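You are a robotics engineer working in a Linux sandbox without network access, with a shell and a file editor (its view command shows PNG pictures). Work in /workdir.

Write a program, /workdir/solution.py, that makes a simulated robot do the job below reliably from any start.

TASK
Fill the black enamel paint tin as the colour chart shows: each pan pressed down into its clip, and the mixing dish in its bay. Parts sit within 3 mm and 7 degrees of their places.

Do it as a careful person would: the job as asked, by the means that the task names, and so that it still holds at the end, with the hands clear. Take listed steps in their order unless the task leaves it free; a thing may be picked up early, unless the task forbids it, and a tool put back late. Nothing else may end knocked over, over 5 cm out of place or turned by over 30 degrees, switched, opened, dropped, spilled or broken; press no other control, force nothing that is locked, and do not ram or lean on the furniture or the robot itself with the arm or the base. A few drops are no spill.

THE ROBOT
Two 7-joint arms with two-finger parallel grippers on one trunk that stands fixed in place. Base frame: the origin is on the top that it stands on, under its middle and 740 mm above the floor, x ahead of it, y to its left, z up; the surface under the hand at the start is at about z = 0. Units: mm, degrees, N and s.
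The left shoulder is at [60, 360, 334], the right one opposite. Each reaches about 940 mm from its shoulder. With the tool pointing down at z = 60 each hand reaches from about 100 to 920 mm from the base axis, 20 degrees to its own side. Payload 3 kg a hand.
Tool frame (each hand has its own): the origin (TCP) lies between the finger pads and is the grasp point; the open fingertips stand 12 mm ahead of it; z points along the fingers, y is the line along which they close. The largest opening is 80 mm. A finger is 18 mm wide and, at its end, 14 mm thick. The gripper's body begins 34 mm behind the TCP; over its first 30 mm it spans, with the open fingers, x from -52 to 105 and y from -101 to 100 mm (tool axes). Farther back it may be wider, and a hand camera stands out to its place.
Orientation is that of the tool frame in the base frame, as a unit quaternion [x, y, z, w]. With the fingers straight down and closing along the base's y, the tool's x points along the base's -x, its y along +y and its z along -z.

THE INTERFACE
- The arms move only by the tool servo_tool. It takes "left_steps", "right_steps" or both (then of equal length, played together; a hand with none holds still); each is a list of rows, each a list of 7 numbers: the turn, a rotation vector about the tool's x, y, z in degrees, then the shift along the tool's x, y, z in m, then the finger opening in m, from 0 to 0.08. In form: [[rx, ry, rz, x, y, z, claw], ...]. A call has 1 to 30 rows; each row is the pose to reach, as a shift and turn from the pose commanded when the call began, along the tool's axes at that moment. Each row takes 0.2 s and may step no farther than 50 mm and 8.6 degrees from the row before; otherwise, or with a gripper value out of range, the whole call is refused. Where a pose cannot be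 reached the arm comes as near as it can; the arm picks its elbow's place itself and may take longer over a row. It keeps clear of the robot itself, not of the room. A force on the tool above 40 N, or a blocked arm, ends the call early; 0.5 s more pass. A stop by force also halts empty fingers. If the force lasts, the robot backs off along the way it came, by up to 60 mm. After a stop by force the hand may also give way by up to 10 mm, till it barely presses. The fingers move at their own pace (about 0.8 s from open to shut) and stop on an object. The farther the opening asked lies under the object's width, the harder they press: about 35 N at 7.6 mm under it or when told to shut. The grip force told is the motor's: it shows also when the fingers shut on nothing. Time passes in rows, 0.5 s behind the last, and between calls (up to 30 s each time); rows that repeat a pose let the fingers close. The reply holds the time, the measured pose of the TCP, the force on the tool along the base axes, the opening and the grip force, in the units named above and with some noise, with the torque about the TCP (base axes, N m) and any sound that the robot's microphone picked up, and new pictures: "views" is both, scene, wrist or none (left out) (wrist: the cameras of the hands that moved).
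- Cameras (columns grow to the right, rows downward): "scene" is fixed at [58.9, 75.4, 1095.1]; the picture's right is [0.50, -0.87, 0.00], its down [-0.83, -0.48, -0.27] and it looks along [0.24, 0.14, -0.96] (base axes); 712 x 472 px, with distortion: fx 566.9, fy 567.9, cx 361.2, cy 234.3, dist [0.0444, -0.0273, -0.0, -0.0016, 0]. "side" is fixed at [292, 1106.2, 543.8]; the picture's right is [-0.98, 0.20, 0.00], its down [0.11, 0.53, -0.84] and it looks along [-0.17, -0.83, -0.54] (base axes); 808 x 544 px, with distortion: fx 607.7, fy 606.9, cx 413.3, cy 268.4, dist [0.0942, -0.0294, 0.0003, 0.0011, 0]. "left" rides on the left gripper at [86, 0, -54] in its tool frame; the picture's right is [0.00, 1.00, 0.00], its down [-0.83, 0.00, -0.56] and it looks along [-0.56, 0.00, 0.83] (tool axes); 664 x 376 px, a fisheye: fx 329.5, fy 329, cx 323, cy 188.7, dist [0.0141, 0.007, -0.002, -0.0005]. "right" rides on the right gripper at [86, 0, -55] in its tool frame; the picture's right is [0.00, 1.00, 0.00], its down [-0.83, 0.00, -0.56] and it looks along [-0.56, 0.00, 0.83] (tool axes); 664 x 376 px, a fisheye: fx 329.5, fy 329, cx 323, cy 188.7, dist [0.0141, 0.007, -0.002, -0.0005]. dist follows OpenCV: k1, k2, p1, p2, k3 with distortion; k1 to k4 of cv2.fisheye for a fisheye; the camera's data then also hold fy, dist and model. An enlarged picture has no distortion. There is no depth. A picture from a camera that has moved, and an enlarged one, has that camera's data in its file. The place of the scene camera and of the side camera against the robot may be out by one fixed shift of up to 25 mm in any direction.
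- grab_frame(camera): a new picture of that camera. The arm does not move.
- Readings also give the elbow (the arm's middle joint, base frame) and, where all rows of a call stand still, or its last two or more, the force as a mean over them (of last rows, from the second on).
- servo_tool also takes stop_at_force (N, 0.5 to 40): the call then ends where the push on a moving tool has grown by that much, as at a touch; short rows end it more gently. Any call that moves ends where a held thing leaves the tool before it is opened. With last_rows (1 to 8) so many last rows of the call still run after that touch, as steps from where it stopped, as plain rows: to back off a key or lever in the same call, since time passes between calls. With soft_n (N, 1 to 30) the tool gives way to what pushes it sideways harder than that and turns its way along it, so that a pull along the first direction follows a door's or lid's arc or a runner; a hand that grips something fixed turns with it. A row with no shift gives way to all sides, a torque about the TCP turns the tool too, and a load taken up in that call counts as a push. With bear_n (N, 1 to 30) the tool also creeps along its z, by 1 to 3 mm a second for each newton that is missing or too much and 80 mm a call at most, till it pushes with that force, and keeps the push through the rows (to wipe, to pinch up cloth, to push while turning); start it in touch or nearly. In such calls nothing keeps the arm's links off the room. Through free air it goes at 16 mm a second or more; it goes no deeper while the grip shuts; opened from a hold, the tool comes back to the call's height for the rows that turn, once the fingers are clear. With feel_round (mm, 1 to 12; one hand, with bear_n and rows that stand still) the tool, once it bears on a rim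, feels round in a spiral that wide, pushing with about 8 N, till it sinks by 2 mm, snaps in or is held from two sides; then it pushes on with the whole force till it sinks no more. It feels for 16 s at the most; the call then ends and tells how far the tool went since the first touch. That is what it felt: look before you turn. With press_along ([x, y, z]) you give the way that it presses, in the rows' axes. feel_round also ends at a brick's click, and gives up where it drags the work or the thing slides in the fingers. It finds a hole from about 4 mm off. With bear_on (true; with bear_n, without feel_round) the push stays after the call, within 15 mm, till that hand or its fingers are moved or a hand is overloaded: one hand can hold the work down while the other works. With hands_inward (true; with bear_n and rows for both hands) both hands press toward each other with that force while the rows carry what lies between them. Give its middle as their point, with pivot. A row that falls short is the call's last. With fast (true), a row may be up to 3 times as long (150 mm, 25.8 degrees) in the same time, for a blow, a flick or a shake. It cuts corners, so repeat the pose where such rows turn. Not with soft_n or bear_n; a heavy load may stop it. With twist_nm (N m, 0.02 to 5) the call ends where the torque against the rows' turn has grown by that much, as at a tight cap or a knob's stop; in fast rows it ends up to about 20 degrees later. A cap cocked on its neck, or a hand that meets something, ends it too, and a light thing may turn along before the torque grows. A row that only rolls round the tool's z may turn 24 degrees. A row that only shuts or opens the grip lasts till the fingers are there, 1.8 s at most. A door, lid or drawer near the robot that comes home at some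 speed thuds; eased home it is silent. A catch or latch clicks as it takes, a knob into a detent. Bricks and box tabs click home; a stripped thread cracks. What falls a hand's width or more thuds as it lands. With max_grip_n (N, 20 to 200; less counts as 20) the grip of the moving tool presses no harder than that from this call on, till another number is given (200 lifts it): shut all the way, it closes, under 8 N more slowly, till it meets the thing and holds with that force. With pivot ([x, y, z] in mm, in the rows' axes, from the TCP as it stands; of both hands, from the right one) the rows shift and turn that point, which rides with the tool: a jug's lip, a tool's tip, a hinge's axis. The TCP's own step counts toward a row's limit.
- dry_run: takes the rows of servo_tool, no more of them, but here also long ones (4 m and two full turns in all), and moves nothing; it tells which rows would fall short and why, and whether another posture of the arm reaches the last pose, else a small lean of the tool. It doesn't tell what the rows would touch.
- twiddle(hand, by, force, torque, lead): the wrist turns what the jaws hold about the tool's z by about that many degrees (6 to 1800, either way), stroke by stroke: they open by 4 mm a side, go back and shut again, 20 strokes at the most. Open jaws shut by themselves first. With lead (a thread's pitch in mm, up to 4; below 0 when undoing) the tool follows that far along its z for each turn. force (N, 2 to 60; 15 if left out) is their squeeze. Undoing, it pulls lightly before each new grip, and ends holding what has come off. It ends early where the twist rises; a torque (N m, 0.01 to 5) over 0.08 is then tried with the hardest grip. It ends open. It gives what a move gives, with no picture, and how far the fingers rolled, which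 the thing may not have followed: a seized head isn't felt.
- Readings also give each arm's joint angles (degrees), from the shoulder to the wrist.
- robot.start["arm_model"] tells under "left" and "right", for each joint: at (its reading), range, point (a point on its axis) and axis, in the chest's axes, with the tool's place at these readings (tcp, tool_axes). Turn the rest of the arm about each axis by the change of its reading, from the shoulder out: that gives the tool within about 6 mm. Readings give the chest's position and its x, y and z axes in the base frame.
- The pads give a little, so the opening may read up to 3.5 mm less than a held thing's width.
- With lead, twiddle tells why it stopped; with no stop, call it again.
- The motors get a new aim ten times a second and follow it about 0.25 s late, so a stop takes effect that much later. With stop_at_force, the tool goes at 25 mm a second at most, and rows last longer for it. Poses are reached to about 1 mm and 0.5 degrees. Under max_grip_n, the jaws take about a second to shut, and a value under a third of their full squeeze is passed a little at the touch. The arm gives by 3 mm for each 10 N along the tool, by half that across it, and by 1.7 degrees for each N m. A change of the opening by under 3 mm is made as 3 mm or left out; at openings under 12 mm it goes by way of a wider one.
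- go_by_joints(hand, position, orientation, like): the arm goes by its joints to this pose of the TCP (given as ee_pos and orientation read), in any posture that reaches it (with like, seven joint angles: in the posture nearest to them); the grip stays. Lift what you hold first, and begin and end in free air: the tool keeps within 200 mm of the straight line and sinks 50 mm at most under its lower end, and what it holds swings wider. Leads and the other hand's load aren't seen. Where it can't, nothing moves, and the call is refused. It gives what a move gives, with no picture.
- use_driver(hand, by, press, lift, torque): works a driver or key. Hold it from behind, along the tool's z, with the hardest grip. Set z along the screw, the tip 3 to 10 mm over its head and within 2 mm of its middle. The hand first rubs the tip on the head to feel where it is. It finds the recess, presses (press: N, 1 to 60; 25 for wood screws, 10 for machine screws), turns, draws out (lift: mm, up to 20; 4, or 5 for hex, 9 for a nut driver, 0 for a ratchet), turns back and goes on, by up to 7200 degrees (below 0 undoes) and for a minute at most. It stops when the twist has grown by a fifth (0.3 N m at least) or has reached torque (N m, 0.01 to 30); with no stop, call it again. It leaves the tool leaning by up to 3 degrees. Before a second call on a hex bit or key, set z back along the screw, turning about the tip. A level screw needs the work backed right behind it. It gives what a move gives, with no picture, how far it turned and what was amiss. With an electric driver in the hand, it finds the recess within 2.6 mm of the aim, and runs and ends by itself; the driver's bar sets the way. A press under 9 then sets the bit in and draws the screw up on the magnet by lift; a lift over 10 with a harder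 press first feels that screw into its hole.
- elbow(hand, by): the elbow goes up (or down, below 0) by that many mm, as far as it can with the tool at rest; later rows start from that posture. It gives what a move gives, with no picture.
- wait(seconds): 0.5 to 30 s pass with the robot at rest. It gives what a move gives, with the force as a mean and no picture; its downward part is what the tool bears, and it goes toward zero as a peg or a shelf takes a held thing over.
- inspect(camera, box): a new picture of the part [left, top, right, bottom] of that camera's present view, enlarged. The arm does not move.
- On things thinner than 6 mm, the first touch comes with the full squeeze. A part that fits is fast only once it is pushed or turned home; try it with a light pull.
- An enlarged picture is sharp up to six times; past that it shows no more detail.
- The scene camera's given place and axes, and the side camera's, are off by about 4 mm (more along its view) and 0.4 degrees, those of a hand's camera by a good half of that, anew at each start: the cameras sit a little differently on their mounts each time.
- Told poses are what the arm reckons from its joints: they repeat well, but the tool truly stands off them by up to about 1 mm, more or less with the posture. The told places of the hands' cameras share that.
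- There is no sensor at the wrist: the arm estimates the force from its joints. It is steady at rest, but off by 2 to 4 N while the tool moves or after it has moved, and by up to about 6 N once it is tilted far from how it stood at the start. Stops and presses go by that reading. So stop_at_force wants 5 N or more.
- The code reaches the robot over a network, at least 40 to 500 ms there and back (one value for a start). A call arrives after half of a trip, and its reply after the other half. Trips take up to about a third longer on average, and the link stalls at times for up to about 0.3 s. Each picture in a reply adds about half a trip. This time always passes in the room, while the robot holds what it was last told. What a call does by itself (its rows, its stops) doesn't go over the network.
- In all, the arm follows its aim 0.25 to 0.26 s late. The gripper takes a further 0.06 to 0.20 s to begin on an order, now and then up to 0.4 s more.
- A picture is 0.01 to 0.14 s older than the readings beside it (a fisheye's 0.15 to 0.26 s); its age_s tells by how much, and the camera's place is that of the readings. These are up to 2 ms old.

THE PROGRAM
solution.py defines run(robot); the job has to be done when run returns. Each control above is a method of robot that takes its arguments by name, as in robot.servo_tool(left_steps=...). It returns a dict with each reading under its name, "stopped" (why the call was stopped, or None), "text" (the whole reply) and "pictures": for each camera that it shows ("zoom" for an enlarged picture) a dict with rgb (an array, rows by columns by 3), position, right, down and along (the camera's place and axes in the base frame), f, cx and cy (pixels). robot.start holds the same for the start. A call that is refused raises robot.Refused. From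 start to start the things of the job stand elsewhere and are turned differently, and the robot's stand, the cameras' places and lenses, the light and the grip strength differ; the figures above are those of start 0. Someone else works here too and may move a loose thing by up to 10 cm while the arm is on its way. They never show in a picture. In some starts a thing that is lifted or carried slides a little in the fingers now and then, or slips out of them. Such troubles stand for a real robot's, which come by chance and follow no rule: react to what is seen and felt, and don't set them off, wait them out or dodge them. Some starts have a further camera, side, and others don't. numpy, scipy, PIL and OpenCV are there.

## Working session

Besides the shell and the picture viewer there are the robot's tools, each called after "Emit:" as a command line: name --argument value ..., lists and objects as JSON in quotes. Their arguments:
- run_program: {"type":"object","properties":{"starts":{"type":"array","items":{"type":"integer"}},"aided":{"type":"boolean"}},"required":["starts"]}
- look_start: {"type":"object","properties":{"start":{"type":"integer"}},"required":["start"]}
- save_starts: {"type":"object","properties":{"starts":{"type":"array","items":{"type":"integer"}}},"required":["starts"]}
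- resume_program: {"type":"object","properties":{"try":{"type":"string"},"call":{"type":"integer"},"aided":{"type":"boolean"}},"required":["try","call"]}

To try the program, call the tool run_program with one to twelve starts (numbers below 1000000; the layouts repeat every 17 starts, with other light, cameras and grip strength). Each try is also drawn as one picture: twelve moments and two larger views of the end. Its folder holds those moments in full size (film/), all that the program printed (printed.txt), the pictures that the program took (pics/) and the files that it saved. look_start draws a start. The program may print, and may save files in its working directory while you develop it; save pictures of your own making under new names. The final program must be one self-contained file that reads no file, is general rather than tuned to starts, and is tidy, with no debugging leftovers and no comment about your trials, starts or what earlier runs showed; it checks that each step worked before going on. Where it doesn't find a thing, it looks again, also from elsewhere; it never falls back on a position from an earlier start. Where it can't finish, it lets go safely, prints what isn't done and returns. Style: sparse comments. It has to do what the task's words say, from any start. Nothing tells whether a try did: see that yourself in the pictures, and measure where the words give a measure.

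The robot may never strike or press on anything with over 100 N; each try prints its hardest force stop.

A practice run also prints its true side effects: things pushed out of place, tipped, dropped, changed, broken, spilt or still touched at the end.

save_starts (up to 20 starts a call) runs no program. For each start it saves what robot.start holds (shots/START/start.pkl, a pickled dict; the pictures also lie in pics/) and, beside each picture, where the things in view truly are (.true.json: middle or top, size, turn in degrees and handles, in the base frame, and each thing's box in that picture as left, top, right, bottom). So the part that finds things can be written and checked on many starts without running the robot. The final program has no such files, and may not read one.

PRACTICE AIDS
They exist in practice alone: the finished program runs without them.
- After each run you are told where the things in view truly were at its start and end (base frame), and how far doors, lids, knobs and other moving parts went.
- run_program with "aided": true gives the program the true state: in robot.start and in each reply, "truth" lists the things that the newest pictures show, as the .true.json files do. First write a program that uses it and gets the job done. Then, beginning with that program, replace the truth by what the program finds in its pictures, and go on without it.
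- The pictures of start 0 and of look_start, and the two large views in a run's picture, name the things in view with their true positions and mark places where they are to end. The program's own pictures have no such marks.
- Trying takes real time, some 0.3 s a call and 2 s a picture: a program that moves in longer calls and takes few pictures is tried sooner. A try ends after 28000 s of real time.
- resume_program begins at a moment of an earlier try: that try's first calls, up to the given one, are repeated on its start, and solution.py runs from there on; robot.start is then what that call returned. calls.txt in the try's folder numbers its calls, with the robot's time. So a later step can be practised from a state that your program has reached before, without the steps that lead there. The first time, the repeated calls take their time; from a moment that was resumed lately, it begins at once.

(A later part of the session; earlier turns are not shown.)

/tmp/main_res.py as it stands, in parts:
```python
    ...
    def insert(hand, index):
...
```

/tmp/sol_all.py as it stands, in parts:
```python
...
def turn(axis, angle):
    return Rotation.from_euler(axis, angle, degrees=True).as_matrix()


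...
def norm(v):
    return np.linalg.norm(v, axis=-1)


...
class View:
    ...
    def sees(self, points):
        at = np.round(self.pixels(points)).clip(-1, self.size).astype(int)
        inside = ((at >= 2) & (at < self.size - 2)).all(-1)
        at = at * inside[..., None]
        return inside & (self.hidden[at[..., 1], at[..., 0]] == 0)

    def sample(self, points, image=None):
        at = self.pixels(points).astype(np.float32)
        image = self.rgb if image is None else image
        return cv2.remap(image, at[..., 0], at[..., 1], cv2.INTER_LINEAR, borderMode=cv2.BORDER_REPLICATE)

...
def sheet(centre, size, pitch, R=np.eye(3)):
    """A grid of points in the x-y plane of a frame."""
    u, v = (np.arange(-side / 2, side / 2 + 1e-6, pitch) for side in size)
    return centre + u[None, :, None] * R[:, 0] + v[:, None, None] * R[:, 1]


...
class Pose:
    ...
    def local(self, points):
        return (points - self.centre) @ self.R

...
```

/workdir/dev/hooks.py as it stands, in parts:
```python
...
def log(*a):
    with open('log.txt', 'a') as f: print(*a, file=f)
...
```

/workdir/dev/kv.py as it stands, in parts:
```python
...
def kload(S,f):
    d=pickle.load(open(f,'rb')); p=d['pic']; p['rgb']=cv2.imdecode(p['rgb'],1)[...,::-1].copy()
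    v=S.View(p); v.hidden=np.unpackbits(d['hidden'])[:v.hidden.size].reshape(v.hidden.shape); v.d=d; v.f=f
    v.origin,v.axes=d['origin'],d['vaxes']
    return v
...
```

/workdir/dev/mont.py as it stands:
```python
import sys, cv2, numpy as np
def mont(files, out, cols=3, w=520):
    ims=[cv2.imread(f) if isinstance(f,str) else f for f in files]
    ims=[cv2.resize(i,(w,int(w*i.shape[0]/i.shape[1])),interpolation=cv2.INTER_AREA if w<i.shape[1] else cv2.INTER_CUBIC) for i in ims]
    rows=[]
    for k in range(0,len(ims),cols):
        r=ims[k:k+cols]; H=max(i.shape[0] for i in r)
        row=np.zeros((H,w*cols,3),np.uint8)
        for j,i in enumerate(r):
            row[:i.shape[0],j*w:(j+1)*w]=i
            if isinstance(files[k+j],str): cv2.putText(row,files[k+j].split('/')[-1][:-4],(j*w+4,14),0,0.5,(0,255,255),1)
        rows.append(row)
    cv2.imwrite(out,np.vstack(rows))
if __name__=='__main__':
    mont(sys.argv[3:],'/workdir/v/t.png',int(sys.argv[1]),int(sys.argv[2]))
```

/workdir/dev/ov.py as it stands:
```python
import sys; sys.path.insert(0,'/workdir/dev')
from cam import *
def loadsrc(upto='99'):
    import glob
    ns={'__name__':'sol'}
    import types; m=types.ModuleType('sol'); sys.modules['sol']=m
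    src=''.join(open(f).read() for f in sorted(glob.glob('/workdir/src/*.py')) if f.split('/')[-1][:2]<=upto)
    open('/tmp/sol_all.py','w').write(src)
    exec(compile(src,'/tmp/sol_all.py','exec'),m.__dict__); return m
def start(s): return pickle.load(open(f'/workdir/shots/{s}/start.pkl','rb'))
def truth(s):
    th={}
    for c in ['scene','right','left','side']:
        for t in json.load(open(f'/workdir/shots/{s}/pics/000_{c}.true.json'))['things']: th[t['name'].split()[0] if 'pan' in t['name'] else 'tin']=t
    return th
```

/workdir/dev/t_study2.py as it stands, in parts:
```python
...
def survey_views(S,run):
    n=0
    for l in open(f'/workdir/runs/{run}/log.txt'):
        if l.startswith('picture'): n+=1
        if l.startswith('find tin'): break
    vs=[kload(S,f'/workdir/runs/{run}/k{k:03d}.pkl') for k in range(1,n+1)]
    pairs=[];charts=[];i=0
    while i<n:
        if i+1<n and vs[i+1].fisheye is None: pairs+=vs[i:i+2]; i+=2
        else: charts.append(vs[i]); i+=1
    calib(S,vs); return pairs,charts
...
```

```bash
cd /workdir && for s in 4 13; do echo "--- $s"; grep -n -E "CHOSEN|TROUBLE|no route|no view|== |examine|DROP|SHORT|SLID" runs/024_start$s/log.txt | grep -v ":dry" | cut -c1-170; done
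```

```text
--- 4
71:CHOSEN [0, 2, 8, 5, 7, 16]
72:== direct 0 left Grasp(spin=0, lean=10, shift=0, depth=5.2, margin=4.0) 9 [477.3 324.6   0. ]
89:DROP 0 [406. 143.   0.] [412. 145. 154.]
91:TROUBLE the part was lost
107:examine 3 [(np.float64(1.23), np.float64(19.0), array([297., 140.,  12.])), (np.float64(0.76), np.float64(12.0), array([298., 139.,   4.])), (np.float64(0.61), np.flo
108:== stage None right Grasp(spin=180, lean=0, shift=0, depth=5.2, margin=8) 0 [295.9 139.   13.3] [160.  70.   0.]
133:== direct 0 right Grasp(spin=0, lean=0, shift=0, depth=5.2, margin=4.0) 4 [159.8  70.1   0. ]
164:== direct 7 right Grasp(spin=180, lean=0, shift=0, depth=5.2, margin=4.0) 7 [317.  237.4   6. ]
179:DROP 7 [414.  24.   0.] [414.  23. 151.]
181:TROUBLE the part was lost
196:examine 3 [(np.float64(1.17), np.float64(19.0), array([386.,  20.,  13.])), (np.float64(0.99), np.float64(19.0), array([279., -16.,   5.])), (np.float64(0.95), np.flo
206:examine 3 [(np.float64(1.01), np.float64(19.0), array([257., -19.,   5.])), (np.float64(0.97), np.float64(19.0), array([385.,  20.,  12.])), (np.float64(0.72), np.flo
207:== direct 8 right Grasp(spin=90, lean=10, shift=0, depth=3.0, margin=4.0) 13 [265.  342.3   6. ]
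222:DROP 8 [300. 330.   0.] [300. 326. 152.]
225:TROUBLE the part was lost
235:examine 3 [(np.float64(1.33), np.float64(19.0), array([386.,  20.,  13.])), (np.float64(0.87), np.float64(19.0), array([252.,  24.,  17.])), (np.float64(0.8), np.floa
236:== stage None right Grasp(spin=180, lean=0, shift=0, depth=5.2, margin=8) 0 [385.7  20.6  13.6] [160.  10.   0.]
267:examine 3 [(np.float64(1.37), np.float64(19.0), array([160.,  10.,  -1.])), (np.float64(0.87), np.float64(19.0), array([280., -17.,   5.])), (np.float64(0.77), np.flo
268:== roll right Grasp(spin=180, lean=np.int64(-25), shift=0, depth=6.5, margin=8) [19. 30. 12.] [159.4   9.7  -0.2] [160.  10.   9.]
301:examine 3 [(np.float64(1.34), np.float64(12.0), array([160.,  18.,  -0.])), (np.float64(0.84), np.float64(12.0), array([164.,  15.,  10.])), (np.float64(0.79), np.flo
302:== stage None right Grasp(spin=270, lean=0, shift=0, depth=5.2, margin=8) 0 [159.9  17.9   0.6] [160.  10.   0.]
333:examine 3 [(np.float64(1.39), np.float64(12.0), array([159.,  10.,  -0.])), (np.float64(0.81), np.float64(19.0), array([253.,  31.,  20.])), (np.float64(0.73), np.flo
334:== roll right Grasp(spin=180, lean=np.int64(-5), shift=0, depth=9, margin=8) [12. 30. 19.] [159.7  10.5   0.5] [160.  10.   5.]
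358:== direct 2 left Grasp(spin=180, lean=0, shift=0, depth=5.2, margin=4.0) 5 [ 309.2 -277.8    6. ]
377:DROP 2 [465.   4.   0.] [465.   4. 132.]
379:TROUBLE the part was lost
395:examine 3 [(np.float64(0.9), np.float64(19.0), array([272.,  32.,   5.])), (np.float64(0.86), np.float64(19.0), array([273.,  31.,   6.])), (np.float64(0.64), np.floa
406:examine 3 [(np.float64(0.9), np.float64(19.0), array([275.,  31.,   4.])), (np.float64(0.68), np.float64(12.0), array([406., -26.,   8.]))]
407:== direct 5 left Grasp(spin=180, lean=0, shift=0, depth=5.2, margin=4.0) 7 [ 242.2 -180.5    6. ]
422:DROP 5 [340.  70.   0.] [340.  71. 150.]
424:TROUBLE the part was lost
435:examine 3 [(np.float64(1.41), np.float64(19.0), array([384., -76.,  -0.])), (np.float64(1.01), np.float64(19.0), array([383., -74.,   2.])), (np.float64(0.79), np.flo
436:== stage None left Grasp(spin=180, lean=20, shift=0, depth=5.2, margin=8) 3 [384.9 -76.3   0.5] [ 320. -150.    0.]
457:== direct 5 left Grasp(spin=180, lean=0, shift=0, depth=5.2, margin=4.0) 4 [ 319.4 -150.4    6. ]
488:== direct 7 right Grasp(spin=0, lean=40, shift=0, depth=5.2, margin=4.0) 16 [159.3  19.1   0. ]
522:== direct 16 right Grasp(spin=180, lean=10, shift=0, depth=5.2, margin=4.0) 3 [ 381.2 -180.9    6. ]
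538:DROP 16 [289.  34.   0.] [290.  40.  80.]
540:TROUBLE the part was lost
554:examine 3 [(np.float64(0.91), np.float64(12.0), array([538., 154.,  12.])), (np.float64(0.85), np.float64(12.0), array([538., 151.,  12.])), (np.float64(0.72), np.flo
559:no view [529.11994116 146.7755341   10.        ]
562:no view [529.11994116 146.7755341   10.        ]
566:examine 2 [(np.float64(0.99), np.float64(19.0), array([410.,  60.,  23.])), (np.float64(0.86), np.float64(12.0), array([408.,  84.,   7.])), (np.float64(0.65), np.flo
567:== stage None left Grasp(spin=270, lean=0, shift=0, depth=5.2, margin=8) -1 [410.6  58.8  23.7] [400. 250.   0.]
575:TROUBLE the fingers did not close on the part
593:examine 3 [(np.float64(1.36), np.float64(19.0), array([468.,   6.,   5.])), (np.float64(0.97), np.float64(19.0), array([391.,  -6.,   4.])), (np.float64(0.73), np.flo
594:== stage None right Grasp(spin=180, lean=20, shift=0, depth=3.0, margin=8) 15 [466.9   5.    5.5] [ 360. -170.    0.]
618:== direct 2 right Grasp(spin=0, lean=10, shift=0, depth=5.2, margin=4.0) 5 [ 359.  -171.2    6. ]
638:TROUBLE something lies in the place
651:== direct 2 right Grasp(spin=0, lean=10, shift=0, depth=5.2, margin=4.0) 5 [160.1  69.9   0. ]
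671:TROUBLE something lies in the place
684:== direct 2 right Grasp(spin=0, lean=10, shift=0, depth=5.2, margin=4.0) 18 [160.3  50.4   0. ]
704:TROUBLE something lies in the place
717:== direct 2 right Grasp(spin=180, lean=-10, shift=0, depth=5.2, margin=4.0) 6 [280.4 270.3   6. ]
737:TROUBLE something lies in the place
751:== direct 2 right Grasp(spin=180, lean=-10, shift=0, depth=5.2, margin=4.0) 4 [280.1 269.9   6. ]
771:TROUBLE something lies in the place
784:== direct 2 right Grasp(spin=0, lean=30, shift=0, depth=5.2, margin=4.0) 19 [159.6 189.9   0. ]
802:held 4.75 0.56 -0.01 SLID
808:TROUBLE something lies in the place
822:== direct 2 left Grasp(spin=180, lean=10, shift=0, depth=5.2, margin=4.0) 17 [160.2  69.8   0. ]
846:TROUBLE something lies in the place
859:== direct 2 left Grasp(spin=180, lean=10, shift=0, depth=5.2, margin=4.0) 19 [159.7 -30.1   0. ]
879:TROUBLE something lies in the place
907:examine 3 [(np.float64(1.36), np.float64(40.0), array([302.,  38.,  17.])), (np.float64(0.92), np.float64(19.0), array([334.,  32.,  14.])), (np.float64(0.91), np.flo
924:examine 3 [(np.float64(1.35), np.float64(40.0), array([302.,  38.,  16.])), (np.float64(0.88), np.float64(40.0), array([270.,  40.,  18.])), (np.float64(0.85), np.flo
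939:examine 3 [(np.float64(1.04), np.float64(19.0), array([369., -10.,   5.])), (np.float64(0.98), np.float64(19.0), array([391.,  -6.,   4.]))]
950:examine 3 [(np.float64(1.35), np.float64(40.0), array([301.,  38.,  16.])), (np.float64(0.93), np.float64(40.0), array([333.,  36.,  14.])), (np.float64(0.9), np.floa
951:== stage 16 right Grasp(spin=90, lean=0, shift=0, depth=5.2, margin=8) 0 [302.7  38.3  17.1] [160. -10.   0.]
973:== direct 16 right Grasp(spin=0, lean=10, shift=0, depth=5.2, margin=4.0) 6 [159.5 -11.1   0. ]
--- 13
71:CHOSEN [5, 0, 12, 9, 4, 16]
72:== direct 4 left Grasp(spin=0, lean=10, shift=0, depth=5.2, margin=4.0) 14 [ 386.5 -267.1    0. ]
89:DROP 4 [305.  84.   0.] [302.  78. 127.]
91:TROUBLE the part was lost
107:examine 3 [(np.float64(0.9), np.float64(19.0), array([254., 256.,   5.])), (np.float64(0.58), np.float64(12.0), array([270.,  93.,   6.]))]
108:no view [263.92819556 258.30549985  10.        ]
122:examine 3 []
123:== direct 0 right Grasp(spin=180, lean=0, shift=0, depth=5.2, margin=4.0) 9 [372.  322.5   0. ]
140:DROP 0 [253. 180.   0.] [253. 180. 138.]
143:TROUBLE the part was lost
160:examine 3 [(np.float64(1.38), np.float64(19.0), array([239., 146.,  12.])), (np.float64(0.89), np.float64(19.0), array([304., 249.,  21.])), (np.float64(0.89), np.flo
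170:examine 3 [(np.float64(1.34), np.float64(19.0), array([236., 147.,  12.])), (np.float64(0.96), np.float64(19.0), array([268.,  79.,   8.])), (np.float64(0.81), np.flo
171:== stage None right Grasp(spin=90, lean=0, shift=0, depth=5.2, margin=8) 0 [239.2 147.2  12.9] [140.  50.   0.]
193:== direct 0 right Grasp(spin=0, lean=10, shift=0, depth=5.2, margin=4.0) 10 [141.9  49.1   0. ]
227:== direct 5 right Grasp(spin=0, lean=10, shift=0, depth=5.2, margin=4.0) 8 [ 302. -109.    6.]
242:DROP 5 [300. -90.   0.] [306. -89. 140.]
244:TROUBLE the part was lost
260:examine 3 [(np.float64(0.91), np.float64(19.0), array([251., 255.,   5.])), (np.float64(0.89), np.float64(19.0), array([268.,  83.,   7.])), (np.float64(0.84), np.flo
261:no view [250.26913208 241.90033015  10.        ]
272:no view [250.26913208 241.90033015  10.        ]
279:examine 3 [(np.float64(0.95), np.float64(19.0), array([303., 234.,   4.])), (np.float64(0.93), np.float64(19.0), array([253., 257.,   4.])), (np.float64(0.66), np.flo
280:== direct 9 right Grasp(spin=0, lean=0, shift=0, depth=5.2, margin=4.0) 14 [256.2 -24.8   6. ]
296:DROP 9 [401.  83.   0.] [401.  84. 148.]
298:TROUBLE the part was lost
309:examine 3 [(np.float64(0.87), np.float64(19.0), array([304., 183.,  21.])), (np.float64(0.84), np.float64(19.0), array([305., 222.,  20.])), (np.float64(0.82), np.flo
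310:== stage None right Grasp(spin=90, lean=0, shift=0, depth=5.2, margin=8) -1 [308.  182.6  21.8] [140.  70.   0.]
318:TROUBLE the fingers did not close on the part
335:examine 3 [(np.float64(0.94), np.float64(19.0), array([252., 256.,   4.])), (np.float64(0.86), np.float64(12.0), array([270.,  77.,   4.])), (np.float64(0.85), np.flo
345:examine 3 [(np.float64(1.04), np.float64(19.0), array([447.,  76.,  12.])), (np.float64(0.76), np.float64(12.0), array([489.,  29.,  11.])), (np.float64(0.63), np.flo
346:== stage None left Grasp(spin=315, lean=0, shift=0, depth=5.2, margin=8) 15 [448.6  76.1  13.2] [300. -70.   0.]
361:TROUBLE something is in the way
370:TROUBLE the left arm was stopped: stopped (left hand): the held thing left the tool; the commanded pose is now the measured one
371:no view [251.82160778 261.46833432  10.        ]
374:no view [251.82160778 261.46833432  10.        ]
382:examine 2 [(np.float64(0.96), np.float64(19.0), array([305., 232.,   5.])), (np.float64(0.9), np.float64(19.0), array([255., 352.,  16.]))]
383:== stage None left Grasp(spin=135, lean=50, shift=4, depth=3.0, margin=8) 59 [305.2 237.2   5.3] [160. 150.   0.]
394:TROUBLE the fingers did not close on the part
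412:examine 3 [(np.float64(0.96), np.float64(19.0), array([313., 232.,   4.])), (np.float64(0.86), np.float64(19.0), array([311., 142.,   4.]))]
413:== stage None left Grasp(spin=255, lean=50, shift=4, depth=3.0, margin=8) 43 [314.  234.2   5. ] [160. 150.   0.]
419:TROUBLE the left hand was stopped: stopped in row 6 (left hand): the force on the tool changed by as much as was asked; the commanded pose now lies on the row's line,
437:examine 3 [(np.float64(0.83), np.float64(19.0), array([267., 257.,   4.])), (np.float64(0.82), np.float64(19.0), array([314., 231.,   5.]))]
438:== stage None left Grasp(spin=165, lean=50, shift=4, depth=3.0, margin=8) 47 [265.9 257.6   5.3] [380. 390.   0.]
443:TROUBLE the left hand was stopped: stopped in row 6 (left hand): the force on the tool changed by as much as was asked; the commanded pose now lies on the row's line,
451:no view [256.79539884 253.34129389  10.        ]
464:examine 3 []
465:== direct 5 right Grasp(spin=0, lean=10, shift=0, depth=5.2, margin=4.0) 8 [301.8 -95.    6. ]
484:TROUBLE the tin is not where it was
497:== direct 5 right Grasp(spin=0, lean=0, shift=0, depth=5.2, margin=4.0) 19 [159.9 150.5   0. ]
528:== direct 12 right Grasp(spin=0, lean=10, shift=0, depth=5.2, margin=4.0) 14 [ 247.4 -132.4    6. ]
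545:DROP 12 [307.  62.   0.] [305.  68. 124.]
547:TROUBLE the part was lost
563:examine 3 [(np.float64(1.25), np.float64(12.0), array([276.,  51.,   4.])), (np.float64(1.13), np.float64(19.0), array([273.,  82.,   7.])), (np.float64(0.92), np.flo
573:examine 3 [(np.float64(1.24), np.float64(12.0), array([276.,  52.,   4.])), (np.float64(0.86), np.float64(12.0), array([272.,  79.,   4.])), (np.float64(0.82), np.flo
574:== stage None right Grasp(spin=270, lean=0, shift=0, depth=5.2, margin=8) 0 [276.   51.5   5.3] [140.  50.   0.]
605:examine 3 [(np.float64(1.41), np.float64(12.0), array([139.,  50.,  -2.])), (np.float64(1.18), np.float64(19.0), array([271.,  81.,   7.])), (np.float64(0.87), np.flo
606:== roll right Grasp(spin=180, lean=np.int64(-25), shift=0, depth=9, margin=8) [12. 30. 19.] [140.1  49.8  -0.9] [140.  50.   5.]
641:examine 3 [(np.float64(1.16), np.float64(19.0), array([272.,  81.,   6.])), (np.float64(0.92), np.float64(19.0), array([311., 162.,   4.])), (np.float64(0.88), np.flo
642:== stage None right Grasp(spin=90, lean=0, shift=0, depth=3.0, margin=8) 10 [272.7  76.7   6. ] [280. -70.   0.]
663:== direct 4 right Grasp(spin=0, lean=10, shift=0, depth=5.2, margin=4.0) 6 [280.  -69.7   6. ]
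694:== direct 12 right Grasp(spin=0, lean=10, shift=0, depth=5.2, margin=4.0) 6 [145.3  58.4   0. ]
726:== direct 16 right Grasp(spin=180, lean=0, shift=0, depth=5.2, margin=4.0) 4 [ 377.3 -102.5    6. ]
741:DROP 16 [262. 220.   0.] [262. 219.  79.]
743:TROUBLE the part was lost
758:examine 3 [(np.float64(0.94), np.float64(19.0), array([308., 100.,   5.])), (np.float64(0.72), np.float64(19.0), array([260., 107.,  20.]))]
768:examine 3 [(np.float64(1.13), np.float64(40.0), array([266., 224.,  15.])), (np.float64(0.9), np.float64(19.0), array([264., 220.,  15.])), (np.float64(0.86), np.floa
769:== stage 16 right Grasp(spin=180, lean=0, shift=0, depth=5.2, margin=8) -1 [267.8 223.4  16.3] [140. 130.   0.]
792:== direct 16 right Grasp(spin=180, lean=0, shift=0, depth=5.2, margin=4.0) 5 [139.1 131.    0. ]
805:TROUBLE the right hand was stopped: stopped in row 3 (right hand): the held thing left the tool; the commanded pose is now the measured one
817:no view [148.03545458 136.06736643  10.        ]
826:examine 3 [(np.float64(0.9), np.float64(19.0), array([262., 234.,   5.])), (np.float64(0.77), np.float64(19.0), array([259., 174.,  25.])), (np.float64(0.74), np.floa
837:no view [251.46240866 232.81721947  10.        ]
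844:examine 3 [(np.float64(0.83), np.float64(19.0), array([264., 257.,   4.])), (np.float64(0.83), np.float64(19.0), array([312., 232.,   4.]))]
845:== direct 16 right Grasp(spin=0, lean=0, shift=0, depth=5.2, margin=4.0) 6 [138.3 132.2   0. ]
884:examine 3 [(np.float64(0.8), np.float64(19.0), array([311., 222.,  19.])), (np.float64(0.78), np.float64(19.0), array([265., 227.,  21.])), (np.float64(0.73), np.floa
900:examine 3 []
915:examine 3 [(np.float64(0.95), np.float64(19.0), array([258., 145.,   4.]))]
926:examine 3 [(np.float64(0.77), np.float64(12.0), array([336., 234.,   5.]))]
```

```bash
cd /workdir && cat dev/kv.py dev/t_block.py dev/drops.py | head -120; ls runs/024_start4 | head -5; ls runs/024_start4 | tail -8; grep -n -E "^TIN|^examine" runs/024_start4/log.txt | sed 's/np.float64//g; s/array//g' | head -8
```

```text
import sys; sys.path.insert(0,'/workdir/dev')
from ov import *
from mont import mont
import glob
def kload(S,f):
    d=pickle.load(open(f,'rb')); p=d['pic']; p['rgb']=cv2.imdecode(p['rgb'],1)[...,::-1].copy()
    v=S.View(p); v.hidden=np.unpackbits(d['hidden'])[:v.hidden.size].reshape(v.hidden.shape); v.d=d; v.f=f
    v.origin,v.axes=d['origin'],d['vaxes']
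    return v
def kall(S,run): return [kload(S,f) for f in sorted(glob.glob(f'/workdir/runs/{run}/k*.pkl'))]
def show(v):
    im=v.rgb.copy(); c,_=cv2.findContours(v.hidden,cv2.RETR_LIST,cv2.CHAIN_APPROX_NONE); cv2.drawContours(im,c,-1,(255,0,255),1)
    cv2.putText(im,v.f.split('/')[-1][:-4]+v.d['hand'][0],(4,24),0,.8,(255,255,0),2)
    return im[...,::-1]
if __name__=='__main__':
    S=loadsrc('30'); run=sys.argv[1]; cols=int(sys.argv[2]); w=int(sys.argv[3])
    ks=eval(sys.argv[4])
    mont([show(kload(S,f'/workdir/runs/{run}/k{k:03d}.pkl')) for k in ks],'/workdir/v/t.png',cols,w)
import copy
def tool(v):
    v=copy.copy(v); A=v.d['axes']; v.origin=A.T@(v.d['origin']-v.d['place']); v.axes=A.T@v.d['vaxes']; v.hidden=v.hidden*0; return v
def calib(S,vs,verbose=False):
    for h in ('left','right'):
        ws=[tool(v) for v in vs if v.d['hand']==h and v.fisheye is not None]; sh=S.pads(ws[0].d['width']); I=S.Pose(np.zeros(3),np.eye(3))
        def f(ws):
            p,_=sh.fit(ws,I,6*np.eye(3),[],finest=1); return sh.fit(ws,p,2*np.eye(3),[],finest=.1)
        p,m=f(ws[:8])
        if verbose: print(h,(-p.centre).round(2),m.mean().round(2),np.std([f([w])[0].centre for w in ws],0).round(2))
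        for v in vs:
            if v.d['hand']==h: v.origin=v.d['origin']-v.d['axes']@p.centre
import sys,time; sys.path.insert(0,'/workdir/dev')
from drops import *
from multiprocessing import Pool
cv2.setNumThreads(1)
S=loadsrc('40')
globals().update({k:getattr(S,k) for k in 'Shape outline Pose UP norm turn yaw_of sheet patch'.split()})
def block(size):
    sh=Shape(outline([0,0,size[2]],np.array(size)-0.25,trim=1)+outline([0,0,0],np.array(size)-0.25,facing=1,trim=1),10); sh.size=np.array(size); return sh
FLAT,TIP=block((19.,30,12)),block((12.,30,19))
def floor(tin,c):
    u,v,_=tin.local(c)
    return 0 if abs(u)>125 or not -55<v<180 else 13 if v>60 else 8 if u<60 else 6.3
def job(d):
    t=time.time(); vs=views(S,d)[:-1]; tn=tin(S,d['s']); C=[]
    for sh in (FLAT,TIP):
        for z in range(0,22,4):
            C+=[(sc,sh,p.moved(z*UP)) for sc,p in sh.search(vs,d['at']*[1,1,0]+(z+sh.size[2])*UP,280,1.0,range(0,180,6),0.2) if z>floor(tn,p.centre)-1.5]
    C.sort(key=lambda c:-c[0]); U=[]
    for c in C:
        if not any(c[1] is u[1] and norm((c[2].centre-u[2].centre)[:2])<5 for u in U): U.append(c)
    t1=time.time()-t; R=[]
    for sc,sh,pose in U[:24]:
        for sp,tl,fin in ((3,18,1.3),(1.5,7,0.3)):
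            pose,met=sh.fit(vs,pose,sp*np.eye(3),[pose.R[:,0]*tl,pose.R[:,1]*tl,UP*tl/3],finest=fin)
        R.append((sh is TIP,pose.centre,pose.R,met,0,sc))
    return R,t1,time.time()-t
if __name__=='__main__':
    D=[d for s in STARTS for d in drops(s)]
    with Pool(2) as P: R=P.map(job,D,1)
    print(np.mean([r[1:] for r in R],0)); pickle.dump([r[0] for r in R],open('/tmp/blocks.pkl','wb'))
import sys; sys.path.insert(0,'/workdir/dev')
from kv import *
import re
np.set_printoptions(suppress=True,linewidth=200)
STARTS=(2,3,10,13,15,16,18,20)
def drops(s,run='023'):
    out=[]; cur=None; lens={}
    for l in open(f'/workdir/runs/{run}_start{s}/log.txt'):
        if l.startswith('DROP'):
            cur=dict(s=s,index=int(l.split()[1]),at=np.array(l.split('[')[1].split(']')[0].split(),float),h=float(l.split('[')[2].split(']')[0].split()[2]),ks=[]); out.append(cur)
        elif l.startswith('picture') and cur and 'zoom' in l: cur['ks'].append((int(l.split()[1]),l.split()[2]))
        elif l.startswith('AFTER'): cur['found']='False' not in l; cur=None
        elif l.startswith('TROUBLE'): cur=None
        elif l.startswith('lens'): lens[l.split()[1]]=np.array(l.split('[')[1].split(']')[0].split(),float)
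    return out
def tin(S,s,run='023'): return S.Pose(*pickle.load(open(f'/workdir/runs/{run}_start{s}/tin.pkl','rb'))['tin'])
def views(S,d,run='023'):
    vs=[kload(S,f"/workdir/runs/{run}_start{d['s']}/k{k:03d}.pkl") for k,_ in d['ks']]
    for v in vs: v.level=max(np.percentile(v.rgb[::4,::4],85),60.)
    return vs
if __name__=='__main__':
    S=loadsrc('40'); ims=[]
    for s in STARTS:
        for n,d in enumerate(drops(s)):
            v=views(S,d)[-1]; G=S.sheet(d['at']*[1,1,0]+[0,0,15],(190,190),0.8); im=v.sample(G)[::-1,:,::-1].copy()
            cv2.putText(im,f"{s}.{n} i{d['index']} h{d['h']:.0f} {len(d['ks'])}v {'F' if d.get('found') else '-'}",(3,14),0,.5,(0,0,255),1); ims.append(im)
    while len(ims)%8: ims.append(ims[0]*0)
    cv2.imwrite('/workdir/v/t.png',np.vstack([np.hstack(ims[i:i+8]) for i in range(0,len(ims),8)]))
T={2:{4:(382,131,23),6:(246,51,12),7:(258,71,16),2:(250,119,18),5:(290,-51,12),8:(426,318,6)},
3:{14:(399,113,18),6:(380,121,21),11:(335,340,12),1:(111,-44,6),3:(280,2,26)},
10:{6:(305,333,20),13:(427,220,19),12:(470,-78,6),5:(336,256,24)},
13:{12:(282,143,20),4:(285,67,16),5:(308,-113,12),2:(284,103,19),13:(403,192,19),7:(263,577,6)},
15:{13:(287,236,16),9:(416,182,20),1:(148,196,6),3:(473,185,21),6:(330,182,17),7:(142,114,6)},
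16:{8:(453,94,12),14:(373,171,18),2:(273,-173,12),6:(485,180,27),3:(464,144,12),11:(255,549,6)},
18:{2:(318,63,12),11:(466,205,19),4:(365,-241,10),6:(425,247,20),3:(337,54,17),7:(385,620,6)},
20:{6:(342,96,18),1:(220,22,12),11:(314,347,16),3:(342,50,18),14:(309,64,18)}}
def known(S,s):
    d=pickle.load(open(f'/workdir/benches/new{s%17}.pkl','rb'))
    return np.array([p+[0,0,6] for p,R,c in d['loose'] if c is not None]+list(T[s].values()))
calls.txt
film
film.png
k001.pkl
k002.pkl
k250.pkl
k251.pkl
k252.pkl
k253.pkl
log.txt
pics
printed.txt
solution.py
70:TIN [360.7  17.1   0. ] 6.6
107:examine 3 [((1.23), (19.0), ([297., 140.,  12.])), ((0.76), (12.0), ([298., 139.,   4.])), ((0.61), (19.0), ([332., 223.,   4.]))]
196:examine 3 [((1.17), (19.0), ([386.,  20.,  13.])), ((0.99), (19.0), ([279., -16.,   5.])), ((0.95), (19.0), ([301., -16.,   4.]))]
206:examine 3 [((1.01), (19.0), ([257., -19.,   5.])), ((0.97), (19.0), ([385.,  20.,  12.])), ((0.72), (12.0), ([347.,  63.,  13.]))]
235:examine 3 [((1.33), (19.0), ([386.,  20.,  13.])), ((0.87), (19.0), ([252.,  24.,  17.])), ((0.8), (12.0), ([265., -48.,  10.]))]
267:examine 3 [((1.37), (19.0), ([160.,  10.,  -1.])), ((0.87), (19.0), ([280., -17.,   5.])), ((0.77), (19.0), ([245.,  22.,  20.]))]
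301:examine 3 [((1.34), (12.0), ([160.,  18.,  -0.])), ((0.84), (12.0), ([164.,  15.,  10.])), ((0.79), (19.0), ([245.,  23.,  20.]))]
333:examine 3 [((1.39), (12.0), ([159.,  10.,  -0.])), ((0.81), (19.0), ([253.,  31.,  20.])), ((0.73), (12.0), ([249.,  29.,  14.]))]
```

```bash
cd /workdir && for s in 0 1 2 3 5 6 7 10; do echo "--- $s"; grep -E "TROUBLE|== (stage|roll|press)|examine|DROP" runs/024_start$s/log.txt | sed 's/np.float64//g; s/array//g; s/np.int64//g; s/Grasp([^[]*) //; s/[()]//g; s/\.,/,/g; s/  */ /g; s/TROUBLE/T/; s/examine/ex/' | awk '{printf "%s | ", substr($0,1,($1=="ex")?34:44)}'; echo; done
```

```text
--- 0
DROP 2 [326. 260. 0.] [326. 260. 130.] | T the part was lost | ex 3 [1.23, 19.0, [256, 239, 9.],  | ex 3 [1.27, 19.0, [257, 239, 9.],  | == stage None right 15 [260.3 239. 9.7] [180 | DROP 4 [249. 284. 0.] [250. 278. 121.] | T the part was lost | ex 3 [0.89, 19.0, [348, 280, 12.], | ex 3 [0.84, 19.0, [348, 281, 11.], | == stage None right 3 [344.5 280.1 11.4] [18 | ex 2 [1.33, 19.0, [180, 213, -2.], | == roll right [19. 30. 12.] [179.1 212.5 -0. | ex 1 [] | DROP 9 [480. -70. 0.] [480. -69. 151.] | T the part was lost | ex 3 [0.89, 19.0, [338, 357, 19.], | ex 3 [1.01, 19.0, [336, 348, 4.],  | DROP 15 [298. 231. 0.] [298. 231. 136.] | T the part was lost | ex 3 [0.97, 19.0, [298, 229, 10.], | == stage None right 1 [298.2 229.8 11.4] [16 | DROP 16 [278. 275. 0.] [278. 274. 79.] | T the part was lost | ex 3 [1.14, 40.0, [275, 274, 13.], | ex 3 [0.54, 12.0, [252, 129, -0.], | ex 3 [0.68, 12.0, [403, 88, 10.],  | ex 2 [1.35, 40.0, [274, 274, 15.], | ex 3 [0.65, 12.0, [399, 89, 10.],  | ex 3 [0.6, 12.0, [238, 133, -2.],  | ex 1 [] | 
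--- 1
DROP 2 [430. 139. 0.] [432. 134. 145.] | T the part was lost | ex 3 [0.95, 19.0, [425, 148, 14.], | ex 3 [0.9, 19.0, [422, 149, 12.]] | == stage None left 0 [422.1 149.2 12.9] [480 | ex 3 [1.22, 19.0, [482, -10, -2.]] | == stage None left -1 [480.8 -10.2 -0.8] [48 | ex 3 [1.18, 19.0, [482, -9, -2.]] | == stage None left -1 [480.6 -9.7 -0.9] [480 | ex 3 [1.23, 19.0, [481, -10, -1.]] | == stage None left -1 [480.4 -10.7 -0.4] [48 | ex 3 [1.2, 19.0, [482, -10, -1.],  | == roll left [19. 30. 12.] [480. -10.4 -0.1] | ex 3 [1.22, 12.0, [481, -20, -2.], | == roll left [12. 30. 19.] [480.7 -18.8 -0.9 | DROP 6 [360. 269. 0.] [366. 270. 126.] | T the part was lost | ex 3 [1.12, 12.0, [357, 262, 6.],  | ex 3 [1.06, 12.0, [355, 261, 8.],  | == stage None right 5 [359.4 261. 8.2] [380. | ex 3 [1.31, 12.0, [377, 351, -3.], | == roll right [12. 30. 19.] [376.5 350.7 -1. | T the right arm was stopped: stopped right h | DROP 11 [252. 271. 0.] [250. 266. 112.] | T the part was lost | ex 3 [1.11, 19.0, [322, 278, 11.], | == stage None right 10 [325. 274.6 11.7] [34 | T the fingers did not close on the part | ex 3 [1.08, 19.0, [326, 276, 10.], | == stage None right 9 [328.3 275.1 10.4] [34 | ex 3 [0.85, 19.0, [331, 247, 7.],  | == stage None right 7 [330.4 248.9 8. ] [340 | T the fingers did not close on the part | ex 3 [0.89, 19.0, [331, 249, 5.],  | ex 3 [1.28, 19.0, [342, 351, -3.], | == roll left [19. 30. 12.] [340.6 352.2 -1.8 | ex 3 [1.15, 12.0, [349, 354, -1.], | == stage None right 5 [349.1 353.8 -0.4] [40 | ex 3 [1.4, 12.0, [401, 349, -2.],  | == roll right [12. 30. 19.] [400.3 349.3 -1. | DROP 7 [287. 112. 0.] [292. 112. 132.] | T the part was lost | ex 3 [1.17, 19.0, [291, 111, 9.],  | == stage None right 3 [292.1 110.8 10.3] [18 | DROP 16 [251. 258. 0.] [251. 258. 79.] | T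 the part was lost | ex 3 [] | ex 3 [] | ex 3 [] | ex 3 [] | ex 3 [] | ex 3 [] | ex 3 [] | ex 3 [] | ex 2 [1.41, 40.0, [257, 259, 19.], | ex 3 [1.34, 40.0, [257, 259, 19.], | == stage 16 right 0 [256.9 259.1 20.1] [160. | 
--- 2
DROP 5 [296. 217. 0.] [302. 215. 127.] | T the part was lost | ex 3 [1.26, 19.0, [321, 168, 10.], | == stage None right 7 [323.7 166.9 10.4] [16 | DROP 2 [218. 133. 0.] [223. 133. 150.] | T the part was lost | ex 3 [1.19, 12.0, [294, 141, 12.], | ex 3 [1.14, 12.0, [294, 141, 11.]] | == stage None right -1 [294.6 136.5 11.9] [1 | ex 3 [1.43, 12.0, [157, 31, -1.],  | == roll right [12. 30. 19.] [158.2 31.8 0.3] | T the right arm was stopped: stopped right h | ex 3 [1.39, 12.0, [191, 59, -1.],  | ex 3 [1.34, 12.0, [190, 60, -0.],  | == roll right [12. 30. 19.] [192.3 59.6 0.8] | DROP 4 [160. 30. 0.] [160. 30. 138.] | T the part was lost | ex 3 [0.97, 19.0, [296, 245, 4.],  | ex 3 [1.09, 19.0, [296, 247, 4.],  | ex 3 [0.94, 19.0, [297, 247, 6.],  | == stage None right 12 [297.2 241.8 5.9] [28 | T the fingers did not close on the part | ex 3 [0.89, 19.0, [296, 247, 4.],  | DROP 6 [220. 42. 0.] [225. 45. 135.] | T the part was lost | ex 3 [0.91, 19.0, [299, 176, 9.],  | == stage None right 11 [299.6 176.7 9.7] [16 | T the fingers did not close on the part | ex 3 [0.95, 19.0, [296, 180, 4.],  | ex 3 [1.12, 19.0, [373, 50, 12.],  | == stage None right 9 [372.8 51.9 12.3] [300 | ex 3 [1.01, 19.0, [296, 202, 4.],  | ex 3 [1.56, 19.0, [300, -71, 6.],  | == roll right [19. 30. 12.] [299.6 -70.3 6.5 | ex 3 [1.0, 19.0, [245, 247, 4.], 0 | ex 3 [1.57, 12.0, [303, -77, 6.],  | == roll right [12. 30. 19.] [302.8 -76.9 6.6 | DROP 15 [297. 262. 0.] [301. 259. 112.] | T the part was lost | ex 3 [0.89, 19.0, [299, 113, 4.],  | == stage None left 22 [299.3 112.3 4.9]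 [300 | T the fingers did not close on the part | ex 3 [0.71, 12.0, [223, 147, 7.],  | DROP 16 [274. 157. 0.] [276. 152. 80.] | T the part was lost | ex 3 [1.17, 40.0, [275, 152, 18.], | ex 3 [] | ex 3 [] | ex 3 [] | ex 3 [0.99, 19.0, [248, 196, 4.],  | ex 3 [1.26, 40.0, [275, 151, 18.], | == stage 16 right -1 [273.4 151.5 19. ] [300 | ex 3 [1.01, 19.0, [308, 269, 14.], | == stage None right 8 [304.3 270.9 13.8] [28 | T the fingers did not close on the part | ex 3 [0.98, 19.0, [309, 272, 12.], | == stage None right 8 [305.3 273.6 12.8] [28 | 
--- 3
T the part is not where it was | DROP 3 [262. 29. 0.] [262. 29. 150.] | T the part was lost | ex 3 [1.26, 19.0, [222, 14, 5.], 0 | == stage None left 13 [222.3 13.8 5.9] [160. | T the left arm was stopped: stopped left han | ex 3 [1.23, 19.0, [213, 69, 5.], 0 | == stage None right 12 [212.5 67.9 5.8] [160 | DROP 11 [280. 84. 0.] [279. 84. 126.] | T the part was lost | ex 3 [0.99, 12.0, [288, 25, 7.], 0 | ex 3 [0.96, 12.0, [286, 27, 10.],  | == stage None left 1 [288.5 30.9 10.9] [160. | ex 2 [0.72, 19.0, [ 64, 272, 10.], | DROP 14 [120. -10. 0.] [126. -10. 130.] | T the part was lost | ex 3 [1.11, 12.0, [164, 177, -1.], | ex 2 [1.42, 12.0, [165, 174, -0.], | == stage None right 0 [165.8 173.8 1. ] [160 | ex 2 [1.46, 12.0, [158, 171, -1.], | == roll right [12. 30. 19.] [160.1 169.9 0.3 | DROP 6 [342. 72. 0.] [342. 72. 139.] | T the part was lost | ex 3 [0.96, 19.0, [336, 44, 5.], 0 | ex 3 [1.0, 19.0, [336, 45, 6.], 0. | == stage None left 15 [339.5 46.9 6.1] [300. | T the left hand was stopped: stopped in row  | ex 3 [0.99, 19.0, [331, 75, 13.],  | == stage None right 1 [331.2 69.1 12.6] [160 | T the fingers did not close on the part | ex 3 [0.84, 19.0, [332, 68, 6.], 0 | == stage None right 8 [332.4 69.6 6.5] [300. | == stage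 1 left 9 [358.9 480.9 0. ] [440. 31 | DROP 1 [378. -45. 0.] [378. -45. 120.] | T the part was lost | ex 3 [1.09, 19.0, [396, -28, 15.], | ex 3 [1.06, 19.0, [398, -29, 16.], | == stage None left -2 [394.8 -28.8 17.1] [ 3 | ex 3 [1.47, 19.0, [ 300, -232, 6.] | == roll left [19. 30. 12.] [ 298.8 -231.2 7. | ex 3 [1.42, 12.0, [ 306, -234, 7.] | == roll left [12. 30. 19.] [ 305.8 -233.4 7. | DROP 16 [235. -75. 0.] [237. -80. 80.] | T the part was lost | ex 3 [1.27, 12.0, [111, -8, -0.],  | ex 2 [1.42, 12.0, [109, -8, -1.],  | == stage None right 4 [109.8 -6.7 0.3] [120. | ex 3 [1.26, 12.0, [118, -9, -2.],  | == roll right [12. 30. 19.] [119.2 -8.6 -1.1 | ex 3 [1.22, 40.0, [244, -77, 17.], | ex 3 [1.14, 40.0, [244, -78, 18.], | == stage 16 left 0 [244.6 -77.1 18.9] [480.  | 
--- 5
DROP 5 [337. 104. 0.] [343. 103. 127.] | T the part was lost | ex 3 [] | ex 3 [0.73, 12.0, [255, 158, 5.],  | ex 3 [1.18, 19.0, [345, 57, 4.], 0 | ex 3 [0.69, 12.0, [254, 169, 8.],  | T there is no room for the fingers | DROP 12 [330. 177. 0.] [332. 172. 120.] | T the part was lost | ex 3 [1.24, 19.0, [287, 184, 9.],  | == stage None right 3 [283.9 181.2 9.4] [180 | ex 3 [1.09, 19.0, [345, 57, 4.]] | == stage None right 21 [345.5 58.1 5.2] [300 | ex 3 [1.59, 19.0, [301, -51, 4.],  | == roll right [19. 30. 12.] [300.2 -50.2 5.5 | ex 3 [1.59, 12.0, [309, -50, 4.],  | == roll right [12. 30. 19.] [309.3 -49.7 5.3 | DROP 1 [120. -30. 0.] [120. -30. 121.] | T the part was lost | ex 3 [0.69, 12.0, [263, 119, 12.], | ex 3 [0.82, 12.0, [340, 294, 1.],  | ex 3 [0.7, 19.0, [325, 263, 19.],  | DROP 9 [424. 191. 0.] [424. 191. 120.] | T the part was lost | ex 3 [] | ex 3 [0.98, 12.0, [413, 189, 10.], | ex 3 [1.01, 12.0, [414, 190, 11.], | == stage None right -1 [415. 189.8 11.9] [20 | ex 2 [1.01, 19.0, [323, 244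, 7.],  | == stage None right 7 [325.4 241.6 6.9] [280 | T the fingers did not close on the part | ex 3 [1.34, 12.0, [199, 189, -2.], | == roll right [12. 30. 19.] [199.7 190.1 -1. | DROP 6 [261. 48. 0.] [268. 41. 141.] | T the part was lost | ex 3 [1.19, 19.0, [471, -12, -2.]] | == stage None left 10 [471.8 -10.5 -1.2] [30 | ex 3 [1.52, 19.0, [300, -70, 4.],  | == roll left [19. 30. 12.] [300.1 -70.6 5. ] | ex 3 [1.47, 12.0, [300, -80, 4.],  | == roll left [12. 30. 19.] [300. -80.2 5.3]  | DROP 16 [433. 99. 0.] [438. 103. 80.] | T the part was lost | ex 3 [1.1, 40.0, [440, 101, 13.],  | ex 3 [0.83, 19.0, [336, 108, 5.],  | ex 3 [1.25, 40.0, [440, 102, 13.], | == stage 16 left -1 [439.3 101.4 13.9] [120. | 
--- 6
DROP 1 [375. 207. 0.] [378. 202. 128.] | T the part was lost | ex 3 [1.13, 19.0, [387, 136, 15.], | == stage None right 5 [385.6 132.6 15. ] [46 | ex 3 [1.26, 19.0, [457, 130, -3.], | == roll right [19. 30. 12.] [457.2 131.4 -1. | ex 3 [1.37, 12.0, [413, 289, -2.], | == roll right [12. 30. 19.] [411. 288.9 -0.7 | DROP 2 [349. 132. 0.] [349. 138. 116.] | T the part was lost | ex 3 [1.3, 19.0, [301, 174, 8.], 0 | == stage None right 2 [304.6 173.1 9. ] [400 | DROP 11 [420. 390. 0.] [418. 385. 131.] | T the part was lost | ex 3 [0.82, 19.0, [400, 150, 6.]] | ex 3 [0.93, 19.0, [392, 204, 6.],  | == stage None right 8 [391.7 199.7 6.7] [400 | T the fingers did not close on the part | ex 3 [0.96, 19.0, [326, 222, 4.],  | DROP 3 [241. 161. 0.] [244. 156. 138.] | T the part was lost | ex 3 [1.07, 19.0, [279, 237, 12.], | == stage None right 0 [278.7 237.3 12.9] [40 | ex 3 [1.22, 19.0, [398, 310, -3.]] | == roll left [19. 30. 12.] [398.9 310.1 -1.9 | ex 3 [1.42, 12.0, [409, 316, -0.], | == roll left [12. 30. 19.] [409.2 316.2 0.7] | DROP 9 [401. 175. 0.] [405. 171. 152.]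 | T the part was lost | DROP 16 [248. 160. 0.] [248. 160. 79.] | T the part was lost | ex 2 [1.27, 40.0, [252, 169, 20.], | ex 3 [1.27, 40.0, [250, 168, 18.], | == stage 16 right -1 [250.4 169.2 18.6] [120 | 
--- 7
DROP 4 [143. -39. 0.] [143. -39. 143.] | T the part was lost | ex 3 [1.07, 19.0, [152, 14, 11.],  | ex 3 [0.98, 19.0, [152, 14, 11.],  | == stage None right 3 [149. 12.7 11.7] [ 280 | ex 3 [1.47, 19.0, [ 280, -211, 7.] | == roll right [19. 30. 12.] [ 279.4 -210.9 7 | ex 3 [1.49, 12.0, [ 283, -205, 7.] | == roll right [12. 30. 19.] [ 283.2 -204.5 8 | DROP 7 [306. 70. 0.] [303. 65. 136.] | T the part was lost | ex 3 [1.24, 19.0, [219, -82, -1.]] | ex 3 [1.21, 19.0, [219, -82, -2.], | == stage None left 14 [218.3 -83.4 -0.9] [ 2 | ex 3 [1.5, 19.0, [ 279, -209, 7.], | == roll left [19. 30. 12.] [ 279. -209.5 8.4 | ex 3 [1.52, 12.0, [ 282, -206, 7.] | == roll left [12. 30. 19.] [ 282.7 -205.2 7. | DROP 8 [380. 210. 0.] [381. 204. 133.] | T the part was lost | ex 3 [1.15, 19.0, [236, 29, 5.], 1 | ex 3 [1.12, 19.0, [234, 25, 6.], 1 | == stage None left 41 [237.1 27.9 6.3] [400. | T the fingers did not close on the part | ex 3 [1.09, 19.0, [231, 32, 7.], 1 | == stage None right 34 [235.7 33.2 7.5] [400 | T the hand did not get to the part | ex 3 [] | DROP 10 [318. -41. 0.] [318. -40. 125.] | T the part was lost | ex 3 [0.89, 19.0, [168, 18, 10.]] | ex 3 [] | DROP 11 [186. 51. 0.] [186. 51. 139.] | T the part was lost | ex 3 [1.1, 19.0, [197, -35, 12.],  | ex 3 [1.1, 19.0, [198, -35, 11.],  | == stage None left 1 [195.4 -34.1 12.1] [ 28 | ex 3 [1.51, 19.0, [ 279, -211, 6.] | == roll left [19. 30. 12.] [ 279.2 -209.4 7. | ex 3 [1.43, 12.0, [ 283, -204, 7.] | == roll left [12. 30. 19.] [ 282.6 -204.3 8. | T the tin is not where it was | == stage 10 left 12 [339.7 -81.3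 0. ] [ 280. | == stage 16 left 11 [ 272.4 -384.1 0. ] [400 | DROP 16 [167. -33. 0.] [167. -33. 79.] | T the part was lost | ex 3 [] | ex 3 [] | ex 3 [] | ex 3 [] | ex 2 [] | ex 2 [] | ex 3 [] | ex 2 [1.31, 40.0, [166, -33, 22.], | ex 3 [1.28, 40.0, [167, -33, 22.], | == stage 16 left -1 [166.8 -32.8 23.3] [400. | 
--- 10
DROP 6 [327. 363. 0.] [331. 360. 122.] | T the part was lost | ex 3 [1.03, 19.0, [377, 362, 17.], | ex 3 [1.15, 19.0, [377, 360, 17.], | == stage None right 4 [381. 361.8 17.5] [280 | T the fingers did not close on the part | ex 3 [1.16, 19.0, [382, 363, 16.], | == stage None right 5 [385. 364.1 16.4] [160 | ex 2 [1.35, 19.0, [162, 150, -1.], | == stage None right 0 [162.2 151.1 -0.3] [16 | ex 2 [1.46, 19.0, [160, 150, -2.], | == stage None right 1 [160.2 150.6 -1.4] [16 | ex 2 [1.43, 19.0, [160, 149, -2.], | == stage None right 1 [160. 149.6 -1.2] [160 | ex 2 [1.4, 19.0, [160, 150, -2.],  | == roll right [19. 30. 12.] [159.9 150.6 -1. | ex 3 [1.32, 12.0, [127, 94, -3.],  | == stage None right -1 [127.3 93.9 -1.5] [12 | ex 3 [1.28, 12.0, [121, 92, -3.],  | == roll right [12. 30. 19.] [120.6 91.3 -1.7 | DROP 12 [242. 264. 0.] [241. 259. 128.] | T the part was lost | ex 3 [1.07, 19.0, [287, 252, 12.], | == stage None right 1 [282.7 253.4 12.3] [16 | DROP 16 [277. 371. 0.] [278. 372. 79.] | T the part was lost | ex 3 [] | ex 3 [] | ex 3 [] | ex 2 [1.38, 40.0, [278, 371, 20.], | ex 3 [1.37, 40.0, [278, 371, 19.], | == stage 16 right 3 [277.8 370.7 20. ] [120. | 
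```

```bash
cd /workdir && cat > dev/exs.py <<'E'
import sys; sys.path.insert(0,'/workdir/dev')
from kv import *
import re
np.set_printoptions(suppress=True,linewidth=200)
def vec(t): return np.array(t.replace(',',' ').split(),float)
def exs(S,run):
    out=[]; ks=[]; tin=None; filled=[]; cur=None
    for n,l in enumerate(open(f'/workdir/runs/{run}/log.txt')):
        if l.startswith('TIN ') or l.startswith('tin '):
            tin=S.Pose(vec(l.split('[')[1].split(']')[0]),S.turn('z',float(l.split(']')[1].split()[0])))
        elif l.startswith('picture') and 'zoom' in l: ks.append(int(l.split()[1]))
        elif l.startswith('== direct'): cur=int(l.split()[2])
        elif l.startswith('press') and cur not in filled: filled.append(cur)
        elif l.startswith('examine'):
            k=int(l.split()[1]); l=l.replace('np.float64','')
            c=[(float(a),float(b),vec(d)) for a,b,d in re.findall(r'\(\(([\d.]+)\), \(([\d.]+)\), array\(\[([^\]]*)\]',l)]
            out.append(dict(run=run,line=n+1,ks=ks[len(ks)-k:],tin=tin,filled=filled[:],c=c))
    return out
def vs_of(S,e):
    vs=[kload(S,f"/workdir/runs/{e['run']}/k{k:03d}.pkl") for k in e['ks']]
    for v in vs: v.level=max(np.percentile(v.rgb[::4,::4],85),60.)
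    return vs
RUNS=[f'024_start{s}' for s in (0,1,2,3,4,5,6,7,10,13)]
if __name__=='__main__':
    S=loadsrc('40'); items=[]
    for r in RUNS:
        for e in exs(S,r):
            for sc,w,c in e['c']:
                u=e['tin'].local(c)
                if sc>0.82 and w<30 and abs(u[0])<135 and -65<u[1]<190 and not any(i[0]['run']==r and np.abs(i[3]-c).max()<4 and i[2]==w for i in items): items.append((e,sc,w,c,u))
    print(len(items)); ims=[]
    for n,(e,sc,w,c,u) in enumerate(items):
        vs=vs_of(S,e); top=c+[0,0,12 if w==19 else 19]
        v=min(vs,key=lambda v:(-v.sees(S.sheet(top,(40,40),5)).mean(),np.linalg.norm(v.origin-top)))
        im=v.sample(S.sheet(top,(59.5,59.5),0.5,e['tin'].R))[::-1,:,::-1].copy()[:120,:120]
        im=cv2.resize(im,(120,120))
        cv2.circle(im,(60,60),2,(0,0,255),-1); cv2.putText(im,f"{n} {sc:.2f} {'T' if w==12 else 'F'}{c[2]:.0f}",(2,12),0,.42,(0,0,255),1); ims.append(im)
    while len(ims)%15: ims.append(ims[0]*0)
    cv2.imwrite('/workdir/v/t.png',np.vstack([np.hstack(ims[i:i+15]) for i in range(0,len(ims),15)]))
    pickle.dump([(e['run'],e['line'],sc,w,c,u) for e,sc,w,c,u in items],open('/tmp/items.pkl','wb'))
E
python3 dev/exs.py; sed -n '/DROP 16/,$p' runs/024_start1/log.txt | grep -v -E "^    |^picture|^find|^   old" | sed 's/np.float64//g; s/array//g' | cut -c1-140 | head -20
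```

```text
148
DROP 16 [251. 258.   0.] [251. 258.  79.]
TROUBLE the part was lost
examine 3 []
examine 3 []
examine 3 []
examine 3 []
examine 3 []
examine 3 []
examine 3 []
examine 3 []
sight [195.3 239.6   0. ] [195.27 241.    -2.1 ] 70.0 20 0.72
no view [248.35194924 321.42147691  10.        ]
no view [248.35194924 321.42147691  10.        ]
examine 2 [((1.41), (40.0), ([257., 259.,  19.])), ((0.9), (40.0), ([287., 251.,  17.])), ((0.87), (40.0), ([226., 267.,  19.]))]
examine 3 [((1.34), (40.0), ([257., 259.,  19.])), ((0.9), (40.0), ([226., 267.,  19.])), ((0.84), (40.0), ([287., 252.,  18.]))]
== stage 16 right Grasp(spin=180, lean=10, shift=0, depth=5.2, margin=8) 0 [256.9 259.1  20.1] [160. 150.   0.]
there [-0.37 -0.02 -0.17]
== direct 16 right Grasp(spin=180, lean=0, shift=0, depth=5.2, margin=4.0) 5 [161.1 151.1   0. ]
sight [161.1 151.1   0. ] [162.   151.4    0.44] 45.2 26 0.67
there [ 0.06  0.03 -0.2 ]
```

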